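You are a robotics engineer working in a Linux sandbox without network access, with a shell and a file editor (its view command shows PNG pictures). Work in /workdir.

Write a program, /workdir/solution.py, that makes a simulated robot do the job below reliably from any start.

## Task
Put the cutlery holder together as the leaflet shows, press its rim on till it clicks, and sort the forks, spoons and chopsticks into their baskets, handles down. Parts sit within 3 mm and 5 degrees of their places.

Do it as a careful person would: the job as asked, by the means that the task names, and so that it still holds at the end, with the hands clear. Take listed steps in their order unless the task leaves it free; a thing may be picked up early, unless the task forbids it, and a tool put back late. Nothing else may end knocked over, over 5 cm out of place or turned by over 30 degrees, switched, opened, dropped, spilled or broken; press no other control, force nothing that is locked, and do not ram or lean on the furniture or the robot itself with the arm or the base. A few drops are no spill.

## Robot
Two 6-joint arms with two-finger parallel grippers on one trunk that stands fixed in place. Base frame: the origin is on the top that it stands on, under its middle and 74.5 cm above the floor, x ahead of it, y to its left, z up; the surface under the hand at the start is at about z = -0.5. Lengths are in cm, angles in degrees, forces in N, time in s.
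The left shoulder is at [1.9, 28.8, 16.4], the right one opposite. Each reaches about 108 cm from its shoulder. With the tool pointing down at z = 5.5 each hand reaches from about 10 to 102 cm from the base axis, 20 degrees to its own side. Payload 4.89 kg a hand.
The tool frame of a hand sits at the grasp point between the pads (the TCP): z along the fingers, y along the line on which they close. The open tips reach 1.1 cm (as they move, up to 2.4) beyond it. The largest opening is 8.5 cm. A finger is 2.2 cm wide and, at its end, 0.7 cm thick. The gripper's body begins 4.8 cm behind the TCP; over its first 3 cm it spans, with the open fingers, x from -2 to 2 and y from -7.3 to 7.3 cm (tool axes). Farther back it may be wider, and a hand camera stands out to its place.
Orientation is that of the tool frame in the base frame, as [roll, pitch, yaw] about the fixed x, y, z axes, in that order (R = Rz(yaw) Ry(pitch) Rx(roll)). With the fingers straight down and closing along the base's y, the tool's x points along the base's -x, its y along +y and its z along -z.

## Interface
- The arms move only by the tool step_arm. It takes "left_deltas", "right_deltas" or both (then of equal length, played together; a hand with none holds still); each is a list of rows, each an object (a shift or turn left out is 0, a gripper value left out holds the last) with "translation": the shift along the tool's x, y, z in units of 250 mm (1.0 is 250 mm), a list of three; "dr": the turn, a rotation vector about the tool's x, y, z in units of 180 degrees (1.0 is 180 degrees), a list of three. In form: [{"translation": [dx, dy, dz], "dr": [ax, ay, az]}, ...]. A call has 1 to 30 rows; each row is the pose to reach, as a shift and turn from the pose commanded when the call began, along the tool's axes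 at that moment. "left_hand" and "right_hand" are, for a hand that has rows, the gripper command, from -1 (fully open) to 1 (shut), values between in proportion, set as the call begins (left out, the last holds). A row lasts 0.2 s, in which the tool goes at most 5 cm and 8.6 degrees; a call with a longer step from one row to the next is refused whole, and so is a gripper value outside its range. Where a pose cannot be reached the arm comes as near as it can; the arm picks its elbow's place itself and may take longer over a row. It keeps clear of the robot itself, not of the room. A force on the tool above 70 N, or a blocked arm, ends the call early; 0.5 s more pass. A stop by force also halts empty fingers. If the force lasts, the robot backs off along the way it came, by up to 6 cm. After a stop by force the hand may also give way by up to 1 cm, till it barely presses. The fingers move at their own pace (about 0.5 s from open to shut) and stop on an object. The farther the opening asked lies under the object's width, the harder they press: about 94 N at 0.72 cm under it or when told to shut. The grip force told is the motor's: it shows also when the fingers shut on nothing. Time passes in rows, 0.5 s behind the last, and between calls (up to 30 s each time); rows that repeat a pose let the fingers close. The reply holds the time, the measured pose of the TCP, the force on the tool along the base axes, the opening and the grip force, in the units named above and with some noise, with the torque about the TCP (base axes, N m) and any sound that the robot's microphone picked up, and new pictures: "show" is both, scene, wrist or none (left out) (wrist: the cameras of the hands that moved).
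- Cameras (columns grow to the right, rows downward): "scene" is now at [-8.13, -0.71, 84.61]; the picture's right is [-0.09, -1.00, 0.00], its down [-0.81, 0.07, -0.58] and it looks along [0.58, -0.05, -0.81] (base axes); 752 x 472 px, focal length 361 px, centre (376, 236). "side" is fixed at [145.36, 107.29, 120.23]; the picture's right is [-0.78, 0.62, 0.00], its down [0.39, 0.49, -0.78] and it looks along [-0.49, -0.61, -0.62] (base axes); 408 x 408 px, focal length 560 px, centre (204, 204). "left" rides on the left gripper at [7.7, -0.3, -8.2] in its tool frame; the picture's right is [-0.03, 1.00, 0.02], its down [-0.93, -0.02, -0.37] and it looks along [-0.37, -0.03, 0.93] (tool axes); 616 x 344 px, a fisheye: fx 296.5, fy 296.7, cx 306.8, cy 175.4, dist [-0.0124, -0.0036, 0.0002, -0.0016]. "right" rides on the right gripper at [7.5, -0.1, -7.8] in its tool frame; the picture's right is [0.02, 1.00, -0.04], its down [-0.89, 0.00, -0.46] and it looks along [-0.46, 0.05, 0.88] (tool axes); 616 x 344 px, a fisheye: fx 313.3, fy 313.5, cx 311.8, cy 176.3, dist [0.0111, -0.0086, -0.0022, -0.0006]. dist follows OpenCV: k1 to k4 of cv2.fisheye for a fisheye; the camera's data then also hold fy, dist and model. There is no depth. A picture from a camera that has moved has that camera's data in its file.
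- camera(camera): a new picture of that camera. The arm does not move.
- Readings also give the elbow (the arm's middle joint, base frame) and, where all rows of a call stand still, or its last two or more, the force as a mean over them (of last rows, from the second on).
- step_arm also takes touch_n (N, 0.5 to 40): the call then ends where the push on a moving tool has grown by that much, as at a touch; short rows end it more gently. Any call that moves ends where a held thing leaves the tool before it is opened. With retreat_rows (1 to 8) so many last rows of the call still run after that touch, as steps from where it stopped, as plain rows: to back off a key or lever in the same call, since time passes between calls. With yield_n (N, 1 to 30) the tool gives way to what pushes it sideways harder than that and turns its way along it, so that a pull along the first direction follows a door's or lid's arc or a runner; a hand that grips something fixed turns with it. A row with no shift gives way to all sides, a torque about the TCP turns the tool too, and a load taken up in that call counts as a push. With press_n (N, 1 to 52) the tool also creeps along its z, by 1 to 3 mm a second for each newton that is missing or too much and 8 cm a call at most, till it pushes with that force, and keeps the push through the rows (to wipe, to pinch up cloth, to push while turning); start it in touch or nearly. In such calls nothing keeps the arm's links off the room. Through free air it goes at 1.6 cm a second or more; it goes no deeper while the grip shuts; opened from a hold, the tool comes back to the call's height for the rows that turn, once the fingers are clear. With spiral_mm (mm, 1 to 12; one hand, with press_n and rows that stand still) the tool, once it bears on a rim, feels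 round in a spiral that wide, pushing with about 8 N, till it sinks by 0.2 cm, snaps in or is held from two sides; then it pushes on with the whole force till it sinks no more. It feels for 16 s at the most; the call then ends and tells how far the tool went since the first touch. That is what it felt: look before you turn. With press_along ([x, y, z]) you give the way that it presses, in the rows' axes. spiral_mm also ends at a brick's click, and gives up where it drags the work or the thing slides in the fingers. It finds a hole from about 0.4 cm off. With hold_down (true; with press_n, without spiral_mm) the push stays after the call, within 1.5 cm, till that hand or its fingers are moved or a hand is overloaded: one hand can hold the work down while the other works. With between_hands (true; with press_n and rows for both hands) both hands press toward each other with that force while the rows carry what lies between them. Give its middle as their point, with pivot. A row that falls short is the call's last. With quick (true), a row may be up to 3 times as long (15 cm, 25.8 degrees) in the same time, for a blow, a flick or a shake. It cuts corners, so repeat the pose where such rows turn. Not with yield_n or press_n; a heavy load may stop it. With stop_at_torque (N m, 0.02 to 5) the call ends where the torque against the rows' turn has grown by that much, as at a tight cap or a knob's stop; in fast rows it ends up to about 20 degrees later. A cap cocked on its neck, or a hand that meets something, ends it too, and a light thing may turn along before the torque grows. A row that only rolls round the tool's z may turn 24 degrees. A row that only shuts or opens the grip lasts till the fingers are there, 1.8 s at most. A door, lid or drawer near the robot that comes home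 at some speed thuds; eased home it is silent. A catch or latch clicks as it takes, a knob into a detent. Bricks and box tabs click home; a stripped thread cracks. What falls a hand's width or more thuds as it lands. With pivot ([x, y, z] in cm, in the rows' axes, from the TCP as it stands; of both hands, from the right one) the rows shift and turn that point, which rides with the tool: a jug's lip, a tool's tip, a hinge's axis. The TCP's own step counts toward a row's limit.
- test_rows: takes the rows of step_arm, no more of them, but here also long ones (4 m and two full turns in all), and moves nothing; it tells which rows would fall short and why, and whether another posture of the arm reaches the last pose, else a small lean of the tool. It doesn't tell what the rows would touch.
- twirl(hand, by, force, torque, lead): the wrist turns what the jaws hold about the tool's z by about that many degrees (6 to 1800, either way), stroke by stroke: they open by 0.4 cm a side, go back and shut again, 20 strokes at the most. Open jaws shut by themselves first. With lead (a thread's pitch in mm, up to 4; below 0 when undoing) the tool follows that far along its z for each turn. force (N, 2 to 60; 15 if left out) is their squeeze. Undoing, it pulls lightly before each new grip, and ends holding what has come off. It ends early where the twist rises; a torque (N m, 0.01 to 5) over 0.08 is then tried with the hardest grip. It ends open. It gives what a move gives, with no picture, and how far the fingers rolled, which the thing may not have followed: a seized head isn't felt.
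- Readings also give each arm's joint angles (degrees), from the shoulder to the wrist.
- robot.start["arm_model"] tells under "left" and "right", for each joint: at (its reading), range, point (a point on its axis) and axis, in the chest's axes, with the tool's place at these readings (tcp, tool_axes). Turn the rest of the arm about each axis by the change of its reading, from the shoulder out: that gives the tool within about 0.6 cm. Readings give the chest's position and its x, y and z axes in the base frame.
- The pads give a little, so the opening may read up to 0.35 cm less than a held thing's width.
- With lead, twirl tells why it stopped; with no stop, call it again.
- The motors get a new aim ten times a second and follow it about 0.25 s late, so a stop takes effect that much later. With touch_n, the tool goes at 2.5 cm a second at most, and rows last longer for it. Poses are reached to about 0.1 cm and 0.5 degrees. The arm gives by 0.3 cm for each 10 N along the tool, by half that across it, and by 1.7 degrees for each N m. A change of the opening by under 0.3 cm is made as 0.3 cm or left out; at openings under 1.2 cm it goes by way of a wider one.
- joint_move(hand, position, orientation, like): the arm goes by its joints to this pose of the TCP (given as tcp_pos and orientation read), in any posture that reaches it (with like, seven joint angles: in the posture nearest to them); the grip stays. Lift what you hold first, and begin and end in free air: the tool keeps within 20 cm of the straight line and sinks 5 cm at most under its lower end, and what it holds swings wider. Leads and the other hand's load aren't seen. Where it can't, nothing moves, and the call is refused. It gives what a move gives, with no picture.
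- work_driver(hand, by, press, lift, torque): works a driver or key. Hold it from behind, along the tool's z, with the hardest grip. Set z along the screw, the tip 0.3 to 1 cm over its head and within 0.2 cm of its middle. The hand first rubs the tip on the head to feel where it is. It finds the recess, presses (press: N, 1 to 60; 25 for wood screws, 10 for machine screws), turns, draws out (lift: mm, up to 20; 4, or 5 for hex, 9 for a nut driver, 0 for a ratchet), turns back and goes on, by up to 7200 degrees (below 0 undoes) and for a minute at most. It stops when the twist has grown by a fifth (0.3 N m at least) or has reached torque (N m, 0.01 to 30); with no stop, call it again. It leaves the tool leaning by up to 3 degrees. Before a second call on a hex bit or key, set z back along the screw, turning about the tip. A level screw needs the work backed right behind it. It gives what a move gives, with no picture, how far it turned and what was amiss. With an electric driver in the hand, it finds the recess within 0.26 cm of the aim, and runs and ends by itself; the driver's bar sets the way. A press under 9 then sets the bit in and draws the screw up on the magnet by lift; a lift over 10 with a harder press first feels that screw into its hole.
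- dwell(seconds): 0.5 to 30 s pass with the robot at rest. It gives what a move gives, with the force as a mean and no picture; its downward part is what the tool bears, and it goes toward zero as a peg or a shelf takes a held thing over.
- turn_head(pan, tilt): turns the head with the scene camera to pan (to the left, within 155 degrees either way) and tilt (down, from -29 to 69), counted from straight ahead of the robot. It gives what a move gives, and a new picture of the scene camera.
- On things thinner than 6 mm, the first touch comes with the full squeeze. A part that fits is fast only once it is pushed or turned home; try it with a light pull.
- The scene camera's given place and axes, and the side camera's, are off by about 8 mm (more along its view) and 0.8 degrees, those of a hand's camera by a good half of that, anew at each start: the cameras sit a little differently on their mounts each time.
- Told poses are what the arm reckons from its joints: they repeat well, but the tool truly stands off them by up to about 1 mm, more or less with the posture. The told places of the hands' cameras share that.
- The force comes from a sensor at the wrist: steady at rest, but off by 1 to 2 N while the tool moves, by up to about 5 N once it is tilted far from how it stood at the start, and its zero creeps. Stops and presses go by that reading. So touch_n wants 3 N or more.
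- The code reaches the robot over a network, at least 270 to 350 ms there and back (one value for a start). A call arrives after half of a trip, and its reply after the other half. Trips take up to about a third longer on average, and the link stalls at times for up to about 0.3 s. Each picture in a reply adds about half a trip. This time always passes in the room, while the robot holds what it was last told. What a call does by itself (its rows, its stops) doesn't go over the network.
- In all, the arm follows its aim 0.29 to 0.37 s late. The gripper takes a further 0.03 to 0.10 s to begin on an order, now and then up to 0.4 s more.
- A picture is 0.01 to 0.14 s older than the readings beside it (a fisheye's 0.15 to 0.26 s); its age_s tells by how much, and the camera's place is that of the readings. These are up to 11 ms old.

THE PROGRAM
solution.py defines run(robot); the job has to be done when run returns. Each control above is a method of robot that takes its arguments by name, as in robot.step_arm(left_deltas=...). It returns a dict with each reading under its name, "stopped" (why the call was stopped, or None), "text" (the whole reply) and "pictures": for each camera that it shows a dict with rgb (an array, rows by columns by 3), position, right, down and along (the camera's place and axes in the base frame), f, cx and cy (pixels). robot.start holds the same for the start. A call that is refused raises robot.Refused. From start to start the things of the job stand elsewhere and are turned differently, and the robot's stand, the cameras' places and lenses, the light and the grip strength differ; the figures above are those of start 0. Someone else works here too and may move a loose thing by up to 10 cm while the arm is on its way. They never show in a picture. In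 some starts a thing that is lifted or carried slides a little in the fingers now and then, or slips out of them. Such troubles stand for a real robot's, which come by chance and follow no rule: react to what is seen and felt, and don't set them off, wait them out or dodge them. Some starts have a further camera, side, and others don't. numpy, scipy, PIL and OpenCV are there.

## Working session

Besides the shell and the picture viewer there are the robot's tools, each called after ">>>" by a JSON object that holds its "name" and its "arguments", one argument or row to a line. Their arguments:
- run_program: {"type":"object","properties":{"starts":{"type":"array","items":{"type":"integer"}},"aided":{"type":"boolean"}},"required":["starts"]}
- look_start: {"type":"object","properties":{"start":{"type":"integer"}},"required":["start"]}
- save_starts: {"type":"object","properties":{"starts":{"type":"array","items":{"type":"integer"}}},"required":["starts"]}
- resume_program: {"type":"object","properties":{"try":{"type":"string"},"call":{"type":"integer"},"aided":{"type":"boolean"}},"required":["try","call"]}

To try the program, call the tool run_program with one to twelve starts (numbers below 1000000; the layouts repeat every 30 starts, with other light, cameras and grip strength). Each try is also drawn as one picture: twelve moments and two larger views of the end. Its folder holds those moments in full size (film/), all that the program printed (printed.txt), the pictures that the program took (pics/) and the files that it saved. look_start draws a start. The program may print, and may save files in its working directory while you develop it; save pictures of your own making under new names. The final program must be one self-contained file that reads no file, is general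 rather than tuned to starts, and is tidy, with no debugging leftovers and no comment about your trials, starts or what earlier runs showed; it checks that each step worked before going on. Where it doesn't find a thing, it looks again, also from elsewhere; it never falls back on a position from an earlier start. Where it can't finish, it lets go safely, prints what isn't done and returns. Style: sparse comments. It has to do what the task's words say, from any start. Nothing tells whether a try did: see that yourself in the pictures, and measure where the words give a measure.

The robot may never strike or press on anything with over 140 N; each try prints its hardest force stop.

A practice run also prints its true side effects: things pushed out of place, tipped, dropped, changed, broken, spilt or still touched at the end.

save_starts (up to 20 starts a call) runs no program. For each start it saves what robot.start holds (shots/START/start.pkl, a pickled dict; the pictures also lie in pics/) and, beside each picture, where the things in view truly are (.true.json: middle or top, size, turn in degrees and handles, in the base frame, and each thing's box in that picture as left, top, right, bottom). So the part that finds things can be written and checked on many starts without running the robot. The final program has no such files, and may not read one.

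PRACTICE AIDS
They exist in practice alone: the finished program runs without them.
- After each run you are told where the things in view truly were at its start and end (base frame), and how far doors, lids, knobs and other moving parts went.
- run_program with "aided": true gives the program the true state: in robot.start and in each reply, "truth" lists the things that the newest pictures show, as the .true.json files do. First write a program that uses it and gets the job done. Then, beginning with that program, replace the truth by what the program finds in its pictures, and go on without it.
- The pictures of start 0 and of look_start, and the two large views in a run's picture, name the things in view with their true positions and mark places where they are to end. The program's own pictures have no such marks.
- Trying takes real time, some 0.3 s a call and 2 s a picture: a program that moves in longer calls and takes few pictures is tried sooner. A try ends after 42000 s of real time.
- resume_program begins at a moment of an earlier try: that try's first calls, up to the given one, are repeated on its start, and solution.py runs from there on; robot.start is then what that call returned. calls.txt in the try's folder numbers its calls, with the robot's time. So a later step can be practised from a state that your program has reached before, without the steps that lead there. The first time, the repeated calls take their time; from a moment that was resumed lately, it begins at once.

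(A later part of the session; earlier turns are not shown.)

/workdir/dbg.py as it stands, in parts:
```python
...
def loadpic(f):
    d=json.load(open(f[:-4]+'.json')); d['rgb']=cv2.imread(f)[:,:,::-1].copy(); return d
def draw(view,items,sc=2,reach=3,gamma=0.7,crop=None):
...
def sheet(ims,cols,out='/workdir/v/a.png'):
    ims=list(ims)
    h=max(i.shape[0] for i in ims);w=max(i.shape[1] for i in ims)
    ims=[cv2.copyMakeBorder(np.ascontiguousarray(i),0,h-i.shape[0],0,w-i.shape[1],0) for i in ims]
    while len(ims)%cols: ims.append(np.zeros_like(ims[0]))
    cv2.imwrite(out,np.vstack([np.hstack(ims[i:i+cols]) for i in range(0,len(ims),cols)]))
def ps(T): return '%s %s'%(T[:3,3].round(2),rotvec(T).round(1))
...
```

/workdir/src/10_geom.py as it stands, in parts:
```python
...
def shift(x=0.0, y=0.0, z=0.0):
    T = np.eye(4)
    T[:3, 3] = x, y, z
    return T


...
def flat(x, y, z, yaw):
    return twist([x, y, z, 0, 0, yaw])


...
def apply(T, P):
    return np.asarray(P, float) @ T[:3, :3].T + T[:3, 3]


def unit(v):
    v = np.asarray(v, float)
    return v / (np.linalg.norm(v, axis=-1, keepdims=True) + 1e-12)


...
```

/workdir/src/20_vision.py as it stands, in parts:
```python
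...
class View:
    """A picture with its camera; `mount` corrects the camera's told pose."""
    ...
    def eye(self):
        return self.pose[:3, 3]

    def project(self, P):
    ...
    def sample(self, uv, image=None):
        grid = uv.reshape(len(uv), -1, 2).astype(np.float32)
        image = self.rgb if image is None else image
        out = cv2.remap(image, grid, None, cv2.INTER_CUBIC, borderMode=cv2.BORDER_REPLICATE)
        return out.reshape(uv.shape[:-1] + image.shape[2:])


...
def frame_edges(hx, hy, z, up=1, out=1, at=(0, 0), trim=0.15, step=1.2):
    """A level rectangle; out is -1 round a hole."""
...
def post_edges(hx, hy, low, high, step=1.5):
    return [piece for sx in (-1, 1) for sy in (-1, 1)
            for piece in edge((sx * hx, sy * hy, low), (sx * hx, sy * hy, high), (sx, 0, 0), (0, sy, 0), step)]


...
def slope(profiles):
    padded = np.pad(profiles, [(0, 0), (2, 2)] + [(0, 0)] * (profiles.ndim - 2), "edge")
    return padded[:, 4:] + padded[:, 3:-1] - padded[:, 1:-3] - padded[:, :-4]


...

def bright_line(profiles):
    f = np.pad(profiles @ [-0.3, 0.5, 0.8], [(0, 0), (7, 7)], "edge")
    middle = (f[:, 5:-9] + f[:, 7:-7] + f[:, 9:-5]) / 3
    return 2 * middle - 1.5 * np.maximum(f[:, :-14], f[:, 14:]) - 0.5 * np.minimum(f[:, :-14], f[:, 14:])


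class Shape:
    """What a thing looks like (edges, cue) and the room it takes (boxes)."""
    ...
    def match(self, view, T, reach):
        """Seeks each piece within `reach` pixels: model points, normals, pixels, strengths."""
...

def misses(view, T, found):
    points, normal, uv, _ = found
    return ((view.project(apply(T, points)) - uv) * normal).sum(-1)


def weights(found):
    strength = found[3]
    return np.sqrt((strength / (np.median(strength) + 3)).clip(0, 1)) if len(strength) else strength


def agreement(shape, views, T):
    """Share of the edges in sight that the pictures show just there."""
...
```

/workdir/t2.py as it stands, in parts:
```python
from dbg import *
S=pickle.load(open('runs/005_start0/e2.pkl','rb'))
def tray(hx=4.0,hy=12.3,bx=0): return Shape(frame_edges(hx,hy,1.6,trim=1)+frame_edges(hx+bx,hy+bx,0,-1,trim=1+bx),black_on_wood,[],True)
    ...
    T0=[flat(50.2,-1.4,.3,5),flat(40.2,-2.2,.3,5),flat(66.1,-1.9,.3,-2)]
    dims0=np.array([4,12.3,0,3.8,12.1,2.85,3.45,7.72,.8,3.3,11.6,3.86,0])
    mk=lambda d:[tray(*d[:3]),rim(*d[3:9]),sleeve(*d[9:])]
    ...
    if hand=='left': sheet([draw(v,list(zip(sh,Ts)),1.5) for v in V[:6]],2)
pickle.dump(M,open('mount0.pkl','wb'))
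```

View /workdir/v/a.png

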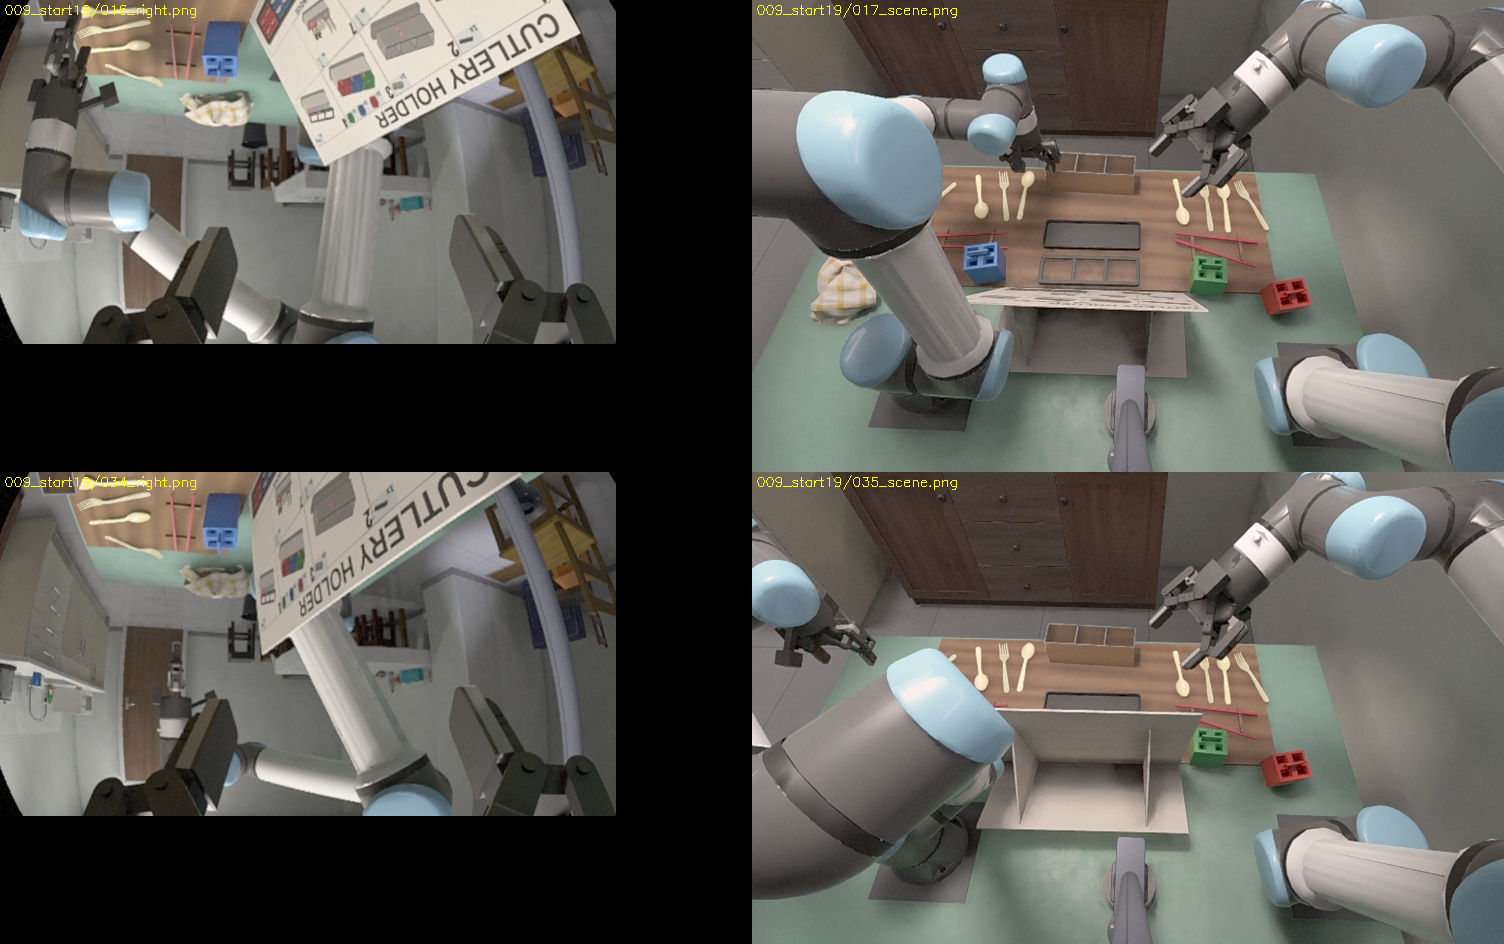

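```bash
cd /workdir; sed -i 's/dims0=np.array(\[4,12.3,0,3.8,12.1,/dims0=np.array([4,12.3,0,3.8,12.101,/' t2.py; python3 t2.py | sed 's/np.float64//g'
```

```text
Traceback (most recent call last):
  File "/workdir/t2.py", line 33, in <module>
    F.append((v,i,f,np.array([(d[i].edges[:,:2].mean(1)-mid)[idx]/1e-5 for d in dsh])))
                               ~~~~~~~~~~~~~~~~~~~~~~~~^~~~
ValueError: operands could not be broadcast together with shapes (58,3) (56,3) 
```

```bash
cd /workdir; sed -i 's/3.3,11.6,3.86,0\])/3.3,11.601,3.86,0])/' t2.py; python3 t2.py | sed 's/np.float64//g'
```

```text
left [-0.02  0.03 -0.4   0.24  0.46 -0.01] ['[50.09 -1.39  0.3 ] [0.  0.  5.2]', '[40.14 -2.3   0.3 ] [0.  0.  5.2]', '[66.14 -1.82  0.3 ] [ 0.   0.  -1.9]'] 0.12391779017685167 1302
[ 4.08 12.37 -0.06  3.79 12.07  2.87  3.45  7.71  0.87  3.26 11.63  3.85 -0.32]
[[(0.85), (0.87), (0.93), (0.91), (0.92), (0.85), (0.91), (0.93)], [(0.92), (0.93), (0.94), (0.74), (0.73), (0.66), (0.74), (0.95)], [(0.0), (0.92), (0.82), (0.83), (0.0), (0.0), (0.93), (0.9)]]
right [-0.02  0.06 -0.27 -0.34  0.03 -0.44] ['[50.14 -1.41  0.3 ] [0.  0.  5.2]', '[40.14 -2.31  0.3 ] [0.  0.  5.2]', '[66.25 -1.82  0.3 ] [ 0.   0.  -1.9]'] 0.12678114224424186 1202
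[ 4.11 12.43 -0.05  3.83 12.13  2.88  3.46  7.74  0.76  3.28 11.72  3.87 -0.35]
[[(0.85), (0.9), (0.92), (0.92), (0.92), (0.86), (0.91), (0.93)], [(0.84), (0.93), (0.94), (0.74), (0.68), (0.66), (0.77), (0.9)], [(0.0), (0.92), (0.86), (0.83), (0.0), (0.0), (0.88), (0.92)]]
```

```bash
cd /workdir
cat > t3.py <<'E'
from dbg import *
S=pickle.load(open('runs/005_start0/e2.pkl','rb')); M=pickle.load(open('mount0.pkl','rb'))
def basket(hx,hy,h,fx,fy,px,py,tx,ty,th):
    e=frame_edges(hx,hy,h)+frame_edges(hx,hy,0,-1)+post_edges(hx,hy,0,h)+frame_edges(tx,ty,th,trim=.05)+post_edges(tx,ty,h,th)
    for a in (-1,1):
        for b in (-1,1): e+=frame_edges(fx,fy,h,1,-1,(a*px,b*py))
    return Shape(e,any_step,[],hiding=[Box((-tx,-ty,h),(tx,ty,th))])
def tool(s):
    p,R,w=s['L' if s['hand']=='left' else 'R']; T=shift(*p); T[:3,:3]=R; return T
def blinds(s): return [Box((-1.3,4.0,-8),(1.3,6.5,1.5),tool(s)),Box((-1.3,-6.5,-8),(1.3,-4,1.5),tool(s))]
mkv=lambda i:View(S[i]['pic'],M[S[i]['hand']],blinds(S[i]))
ims=[]
for ids,T0,f in (([16,17,18],flat(41,-26,.3,16),(1,1.3)),([22,23],flat(36.3,36.1,.3,-1),(.9,.9))):
    V=[mkv(i) for i in ids]
    if len(ids)==2: V+=[View(loadpic(f'runs/004_start0/pics/{n}_left.png'),M['left']) for n in ('055','057','059')]
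    d0=np.array([3,3.6,8.2,*f,1.5,1.75,.2,2.2,10.4])+1e-3; x=np.zeros(3+len(d0))
    for reach in (8,6,4,3,2,2):
        sh=basket(*(d0+x[3:])); dsh=[basket(*(d0+x[3:]+1e-6*e)) for e in np.eye(len(d0))]; x0=x.copy()
        TT=lambda x:T0@flat(x[0],x[1],0,x[2]); F=[]
        for v in V:
            f=sh.match(v,TT(x),reach); mid=sh.edges[:,:2].mean(1); idx=np.linalg.norm(f[0][:,None]-mid,axis=-1).argmin(1)
            F.append((v,f,np.array([(d.edges[:,:2].mean(1)-mid)[idx]/1e-6 for d in dsh])))
        res=lambda x:np.concatenate([misses(v,TT(x),(f[0]+np.tensordot(x[3:]-x0[3:],D,1),)+f[1:])*weights(f) for v,f,D in F]+[x[3:]])
        x=least_squares(res,x,loss='cauchy',f_scale=reach*.3).x
    print(ps(TT(x)),d0+x[3:],np.median(abs(res(x))),agreement(sh,V,TT(x)))
    ims+=[draw(v,[(sh,TT(x))],2,crop=(420,420)) for v in V[:2]]
def ortho(v,T,w,h,res):
    a=np.arange(-w/2,w/2,res); b=np.arange(-h/2,h/2,res); P=np.stack(np.broadcast_arrays(a[None],b[:,None],0),-1)
    im=v.sample(v.project(apply(T,P))).clip(0,255).astype(np.uint8)[:,:,::-1].copy()
    for x in range(-int(w/2),int(w/2)+1): c=int((x+w/2)/res); cv2.line(im,(c,0),(c,12),(0,255,255)); cv2.putText(im,str(x),(c+2,22),0,.4,(0,255,255))
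    return im
v=View(loadpic('runs/004_start0/pics/064_left.png'),M['left'])
o=[ortho(v,flat(60.5,23.1,1.1,175),21,4.5,1/80),ortho(v,flat(60,29.7,1.2,4),21,4.5,1/80),ortho(mkv(24),flat(46.2,30,1.4,88),24,2.5,1/70)]
sheet([np.vstack([np.hstack(ims)]+[i[:,:1680] for i in o])],1)
E
python3 t3.py
```

```text
[ 41.04 -25.98   0.3 ] [ 0.   0.  16.4] [ 3.01  3.61  8.35  0.97  1.24  1.46  1.81  0.18  2.17 10.52] 0.18313496288181322 0.8738204876146564
[36.26 36.12  0.3 ] [ 0.   0.  -1.3] [ 3.01  3.59  8.3   0.88  0.88  1.44  1.79  0.21  2.15 10.47] 0.25775157513174696 0.830927140032129
```

View /workdir/v/a.png

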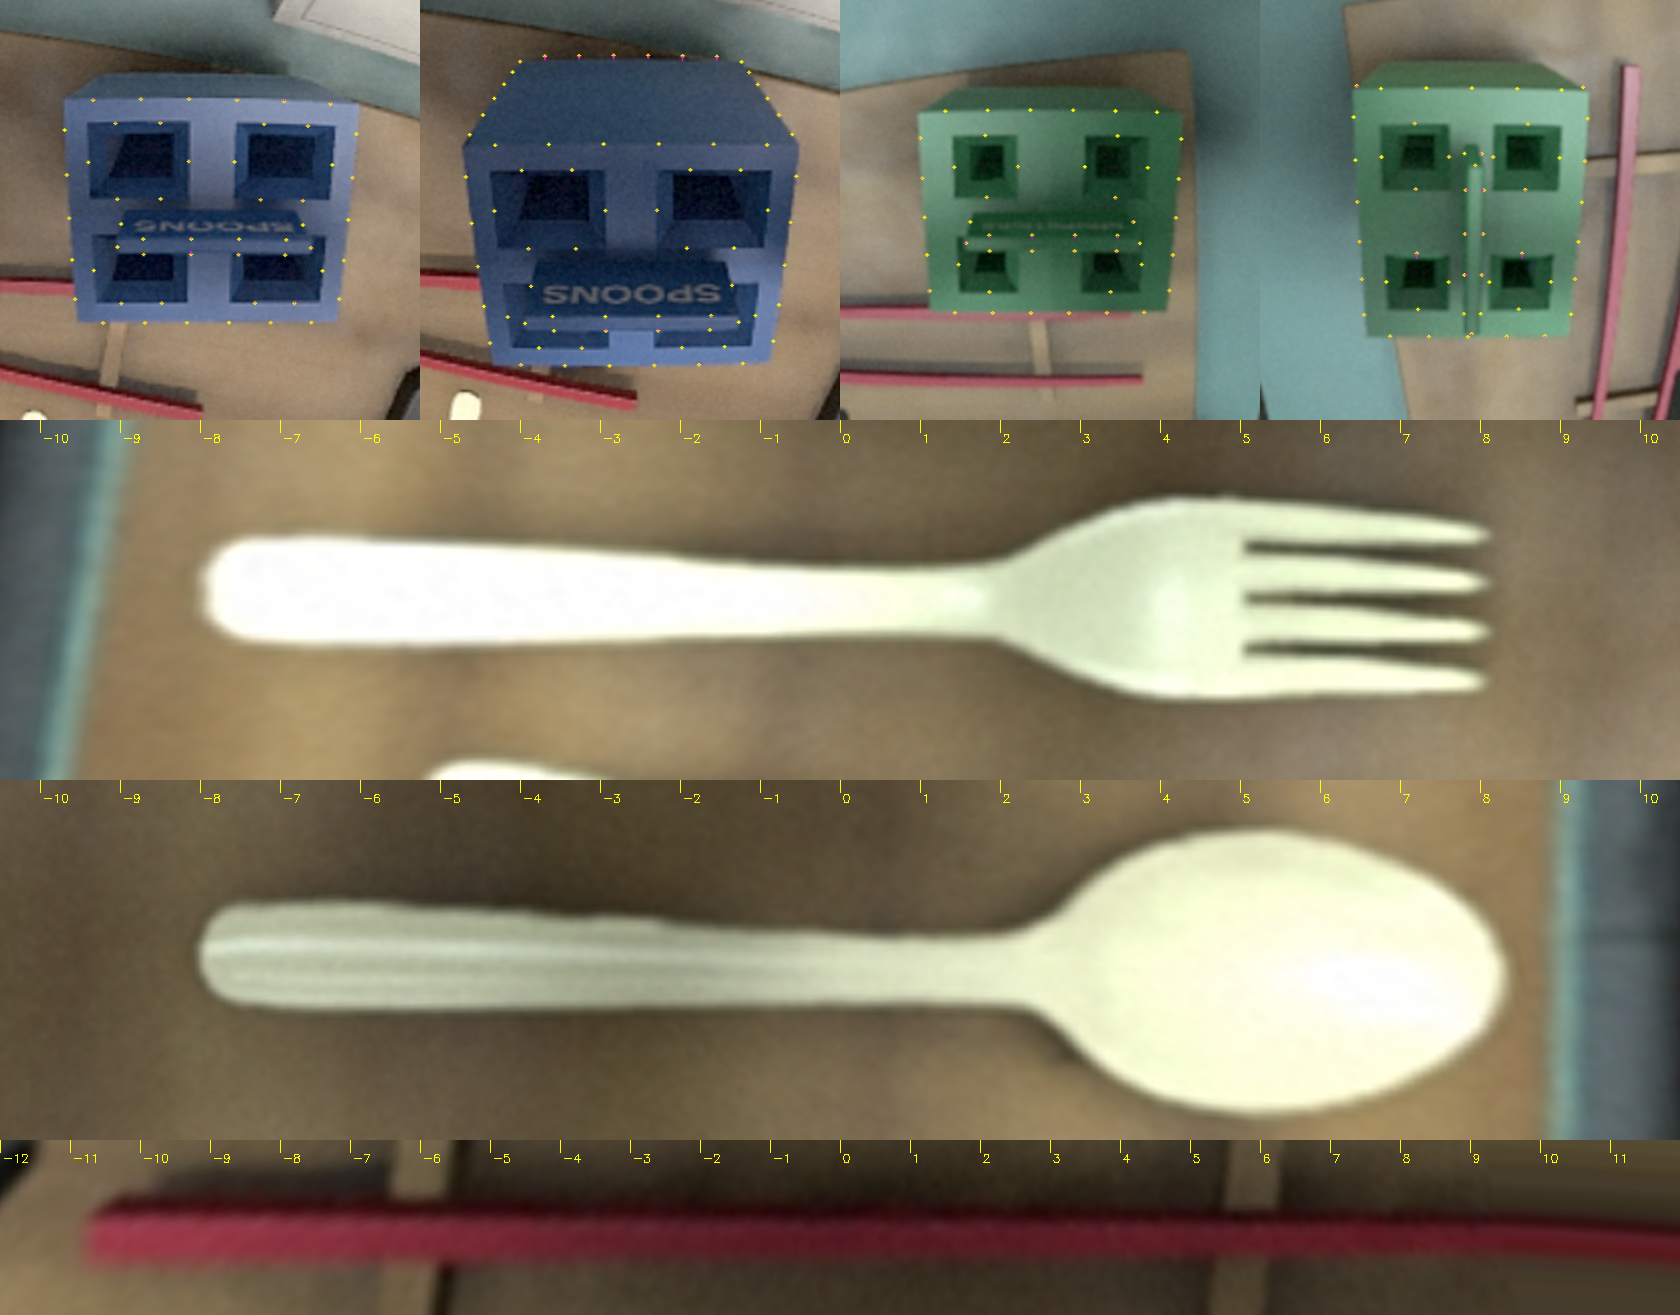

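```bash
cd /workdir; python3 - <<'E'
s=open('src/20_vision.py').read()
s=s.replace('''def bright_line(''','''def redness(rgb):
    return rgb @ [1.0, -1.9, 0.9]


def red_on_plain(profiles):
    return -slope(redness(profiles))


def bright_line(''')
s=s.replace('''def misses(''','''class Rod(Shape):
    """A slim thing along x. Each section is x, half width, height of the sides, depth of the keel."""

    def __init__(self, sections, thickness, cue, step=0.8):
        sections = np.array(sections, float)
        x = np.concatenate([np.linspace(p, q, max(1, round((q - p) / step)), endpoint=False)
                            for p, q in zip(sections[:, 0], sections[1:, 0])] + [sections[-1:, 0]])
        w, z, keel = (np.interp(x, sections[:, 0], sections[:, k]) for k in (1, 2, 3))
        h = w if thickness is None else thickness / 2
        self.spine, self.half = np.stack([x, 0 * x, z], -1), w
        self.rings = np.stack([np.stack([x, sy * w, z + sz * h], -1) for sy in (-1, 1) for sz in (-1, 1)]
                              + [np.stack([x, sy * 0.35 * w, z - keel], -1) for sy in (-1, 1)], 1)
        half = len(x) // 2
        boxes = [Box(part.min((0, 1)), part.max((0, 1))) for part in (self.rings[:half + 1], self.rings[half:])]
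        super().__init__([], cue, boxes)

    def point(self, x):
        return np.array([x, 0.0, np.interp(x, self.spine[:, 0], self.spine[:, 2])])

    def width(self, x):
        return 2 * np.interp(x, self.spine[:, 0], self.half)

    def visible(self, view, T):
        sight = apply(inv(T), view.eye) - self.spine[1:]
        across = unit(np.cross(np.diff(self.spine, axis=0), sight))
        extent = ((self.rings[1:] + self.rings[:-1]) * across[:, None]).sum(-1)
        i = np.arange(len(across))
        hi, lo = extent.argmax(1), extent.argmin(1)
        ends, sides = self.spine[[0, 0, -1, -1]], across[[0, 0, -1, -1]] * [[0.2], [-0.2], [0.2], [-0.2]]
        return (np.concatenate([self.rings[i, hi], self.rings[i, lo], ends]),
                np.concatenate([self.rings[i + 1, hi], self.rings[i + 1, lo], ends + sides]),
                np.concatenate([across, -across, np.outer([-1, -1, 1, 1], [1, 0, 0])]))


def misses(''')
open('src/20_vision.py','w').write(s)
E
cat > t4.py <<'E'
from dbg import *
S=pickle.load(open('runs/005_start0/e2.pkl','rb')); M=pickle.load(open('mount0.pkl','rb'))
def tool(s):
    p,R,w=s['L' if s['hand']=='left' else 'R']; T=shift(*p); T[:3,:3]=R; return T
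def blinds(s): return [Box((-1.3,4.0,-8),(1.3,6.5,1.5),tool(s)),Box((-1.3,-6.5,-8),(1.3,-4,1.5),tool(s))]
mkv=lambda i:View(S[i]['pic'],M[S[i]['hand']],blinds(S[i]))
V=[mkv(i) for i in (24,25,26,27,23,22)]+[View(loadpic(f'runs/004_start0/pics/{n}_left.png'),M['left']) for n in ('064','062','043','045','005')]
fork=np.array([[-8.2,.25,.15,0],[-7.7,.6,.17,0],[-6.5,.66,.3,0],[-3,.55,.6,0],[0,.42,.95,0],[1.8,.44,.95,0],[3,.95,.5,0],[4.2,1.25,.2,0],[6,1.2,.3,0],[8.1,.95,.9,0]])
spoon=np.array([[-7.85,.25,.15,0],[-7.4,.58,.17,0],[-6.2,.64,.3,0],[-3,.53,.6,0],[0,.42,.95,0],[2.2,.44,1.05,0],[3,1.05,1.05,.4],[4,1.52,1.05,.85],[5.1,1.7,1.05,1.0],[6.2,1.5,1.05,.85],[7.2,1.0,1.05,.45],[7.8,.3,1.05,0]])
chop=np.array([[-10.5,.35,0,0],[-3,.31,0,0],[4,.28,0,0],[10.5,.23,0,0]])
ims=[]
for sec,Ts,cue in ((fork,[flat(60.5,23.1,.3,175),flat(56.6,39.4,.3,136)],pale_on_dark),(spoon,[flat(60,29.7,.3,4),flat(57.9,19.3,.3,-175)],pale_on_dark),(chop,[flat(46.2,30,1.4,88),flat(42.7,29.2,1.4,-90)],red_on_plain)):
    n=len(sec); x=np.zeros(6+2*n+3)
    def mk(d):
        s=sec.copy(); s[:,1]+=d[:n]; s[:,2]+=d[n:2*n]; s[0,0]+=d[-2]; s[-1,0]+=d[-1]; s[:,0]*=1.00013
        return Rod(s,.2+d[-3] if sec is not chop else None,cue),s
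    for reach in (6,4,3,2,2):
        TT=lambda x:[T@flat(x[3*i],x[3*i+1],0,x[3*i+2]) for i,T in enumerate(Ts)]
        sh=mk(x[6:])[0]; dsh=[mk(x[6:]+1e-7*e)[0] for e in np.eye(len(x)-6)]; x0=x.copy(); F=[]
        for v in V:
          for i,T in enumerate(TT(x)):
            f=sh.match(v,T,reach); md=lambda s:sum(s.visible(v,T)[:2])/2; mid=md(sh)
            if not len(f[0]): continue
            idx=np.linalg.norm(f[0][:,None]-mid,axis=-1).argmin(1)
            F.append((v,i,f,np.array([(md(d)-mid)[idx]/1e-7 for d in dsh]).clip(-2,2)))
        res=lambda x:np.concatenate([misses(v,TT(x)[i],(f[0]+np.tensordot(x[6:]-x0[6:],D,1),)+f[1:])*weights(f) for v,i,f,D in F]+[x[6:],x[[0,3]]*30])
        x=least_squares(res,x,loss='cauchy',f_scale=reach*.3).x
    sh,s=mk(x[6:]); print([ps(T) for T in TT(x)],s.round(2).tolist(),.2+x[-3],np.median(abs(res(x))),[agreement(sh,V,T) for T in TT(x)])
    ims+=[draw(v,[(sh,TT(x)[0])],2,crop=(800,200)) for v in V[2:4]]
sheet(ims[:4],2)
E
python3 t4.py
```

```text
['[60.5  23.13  0.3 ] [  0.    0.  175.6]', '[56.54 39.45  0.3 ] [  0.    0.  135.6]'] [[-8.29, 0.42, 0.36, 0.0], [-7.7, 0.65, 0.3, 0.0], [-6.5, 0.68, 0.37, 0.0], [-3.0, 0.56, 0.75, 0.0], [0.0, 0.41, 1.11, 0.0], [1.8, 0.41, 0.91, 0.0], [3.0, 1.03, 0.52, 0.0], [4.2, 1.32, 0.33, 0.0], [6.0, 1.2, 0.37, 0.0], [8.19, 1.02, 1.15, 0.0]] 0.029875022678751334 0.21588240150526058 [np.float64(0.9189427513372718), np.float64(0.8948386125648438)]
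['[59.96 29.78  0.3 ] [0.  0.  4.3]', '[57.89 19.33  0.3 ] [  -0.    -0.  -175.1]'] [[-7.9, 0.4, 0.35, 0.0], [-7.4, 0.62, 0.3, 0.0], [-6.2, 0.68, 0.38, 0.0], [-3.0, 0.56, 0.73, 0.0], [0.0, 0.4, 1.12, 0.0], [2.2, 0.43, 1.09, 0.0], [3.0, 0.97, 0.87, 0.4], [4.0, 1.85, 1.25, 0.85], [5.1, 1.61, 0.92, 1.0], [6.2, 1.86, 1.39, 0.85], [7.2, 0.93, 1.05, 0.45], [7.83, 0.78, 1.31, 0.0]] 0.015474670032582294 0.18224463254619042 [np.float64(0.8844148741654723), np.float64(0.8745628734190338)]
['[46.21 29.99  1.4 ] [ 0.   0.  88.5]', '[42.68 29.19  1.4 ] [ -0.   -0.  -90.2]'] [[-10.55, 0.29, 0.24, 0.0], [-3.0, 0.26, 0.15, 0.0], [4.0, 0.19, 0.13, 0.0], [10.51, 0.14, 0.12, 0.0]] 0.2 0.2955448781652209 [np.float64(0.8069580860960761), np.float64(0.8263019049914331)]
```

```bash
cd /workdir && ls && cat src/10_geom.py
```

```text
cam.py
dbg.py
dev
mont.py
mount0.pkl
pics
runs
shots
solution.py
src
start0
t1.py
t2.py
t3.py
t4.py
trays.json
truth.py
v
"""Assembles the cutlery holder as its leaflet shows and sorts the cutlery into it.

Lengths are in cm, angles in degrees, forces in N. Poses are 4x4 matrices.
"""
import cv2
import numpy as np
from scipy.optimize import least_squares, minimize
from scipy.spatial.transform import Rotation


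# ---------------------------------------------------------------- geometry

def shift(x=0.0, y=0.0, z=0.0):
    T = np.eye(4)
    T[:3, 3] = x, y, z
    return T


def turn(x=0.0, y=0.0, z=0.0):
    T = np.eye(4)
    T[:3, :3] = cv2.Rodrigues(np.radians([x, y, z], dtype=float))[0]
    return T


def twist(v):
    T = turn(*v[3:])
    T[:3, 3] = v[:3]
    return T


def flat(x, y, z, yaw):
    return twist([x, y, z, 0, 0, yaw])


def inv(T):
    U = np.eye(4)
    U[:3, :3] = T[:3, :3].T
    U[:3, 3] = -T[:3, 3] @ T[:3, :3]
    return U


def apply(T, P):
    return np.asarray(P, float) @ T[:3, :3].T + T[:3, 3]


def unit(v):
    v = np.asarray(v, float)
    return v / (np.linalg.norm(v, axis=-1, keepdims=True) + 1e-12)


def rotvec(T):
    return Rotation.from_matrix(T[:3, :3]).as_rotvec(degrees=True)


def yaw_of(T):
    return np.degrees(np.arctan2(T[1, 0], T[0, 0]))


def tilt_of(T):
    return np.degrees(np.arccos(np.clip(T[2, 2], -1, 1)))


def gap(A, B):
    """Distance and angle between two poses."""
    D = inv(A) @ B
    return np.linalg.norm(D[:3, 3]), np.linalg.norm(rotvec(D))


class Box:
    def __init__(self, low, high, pose=np.eye(4)):
        self.low, self.high, self.pose = np.array(low, float), np.array(high, float), pose

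    def at(self, T):
        return Box(self.low, self.high, T @ self.pose)

    def corners(self):
        ends = np.array([self.low, self.high]).T
        return apply(self.pose, np.stack(np.meshgrid(*ends), -1).reshape(-1, 3))

    def distance(self, P):
        Q = apply(inv(self.pose), P)
        d = np.maximum(self.low - Q, Q - self.high)
        return np.linalg.norm(np.maximum(d, 0), axis=-1) + np.minimum(d.max(-1), 0)

    def hides(self, eye, P):
        U = inv(self.pose)
        eye = apply(U, eye)
        d = apply(U, P) - eye + 1e-9
        a, b = (self.low - eye) / d, (self.high - eye) / d
        enter, leave = np.minimum(a, b).max(-1), np.maximum(a, b).min(-1)
        return (enter < leave) & (leave > 0) & (enter < 0.99)
```

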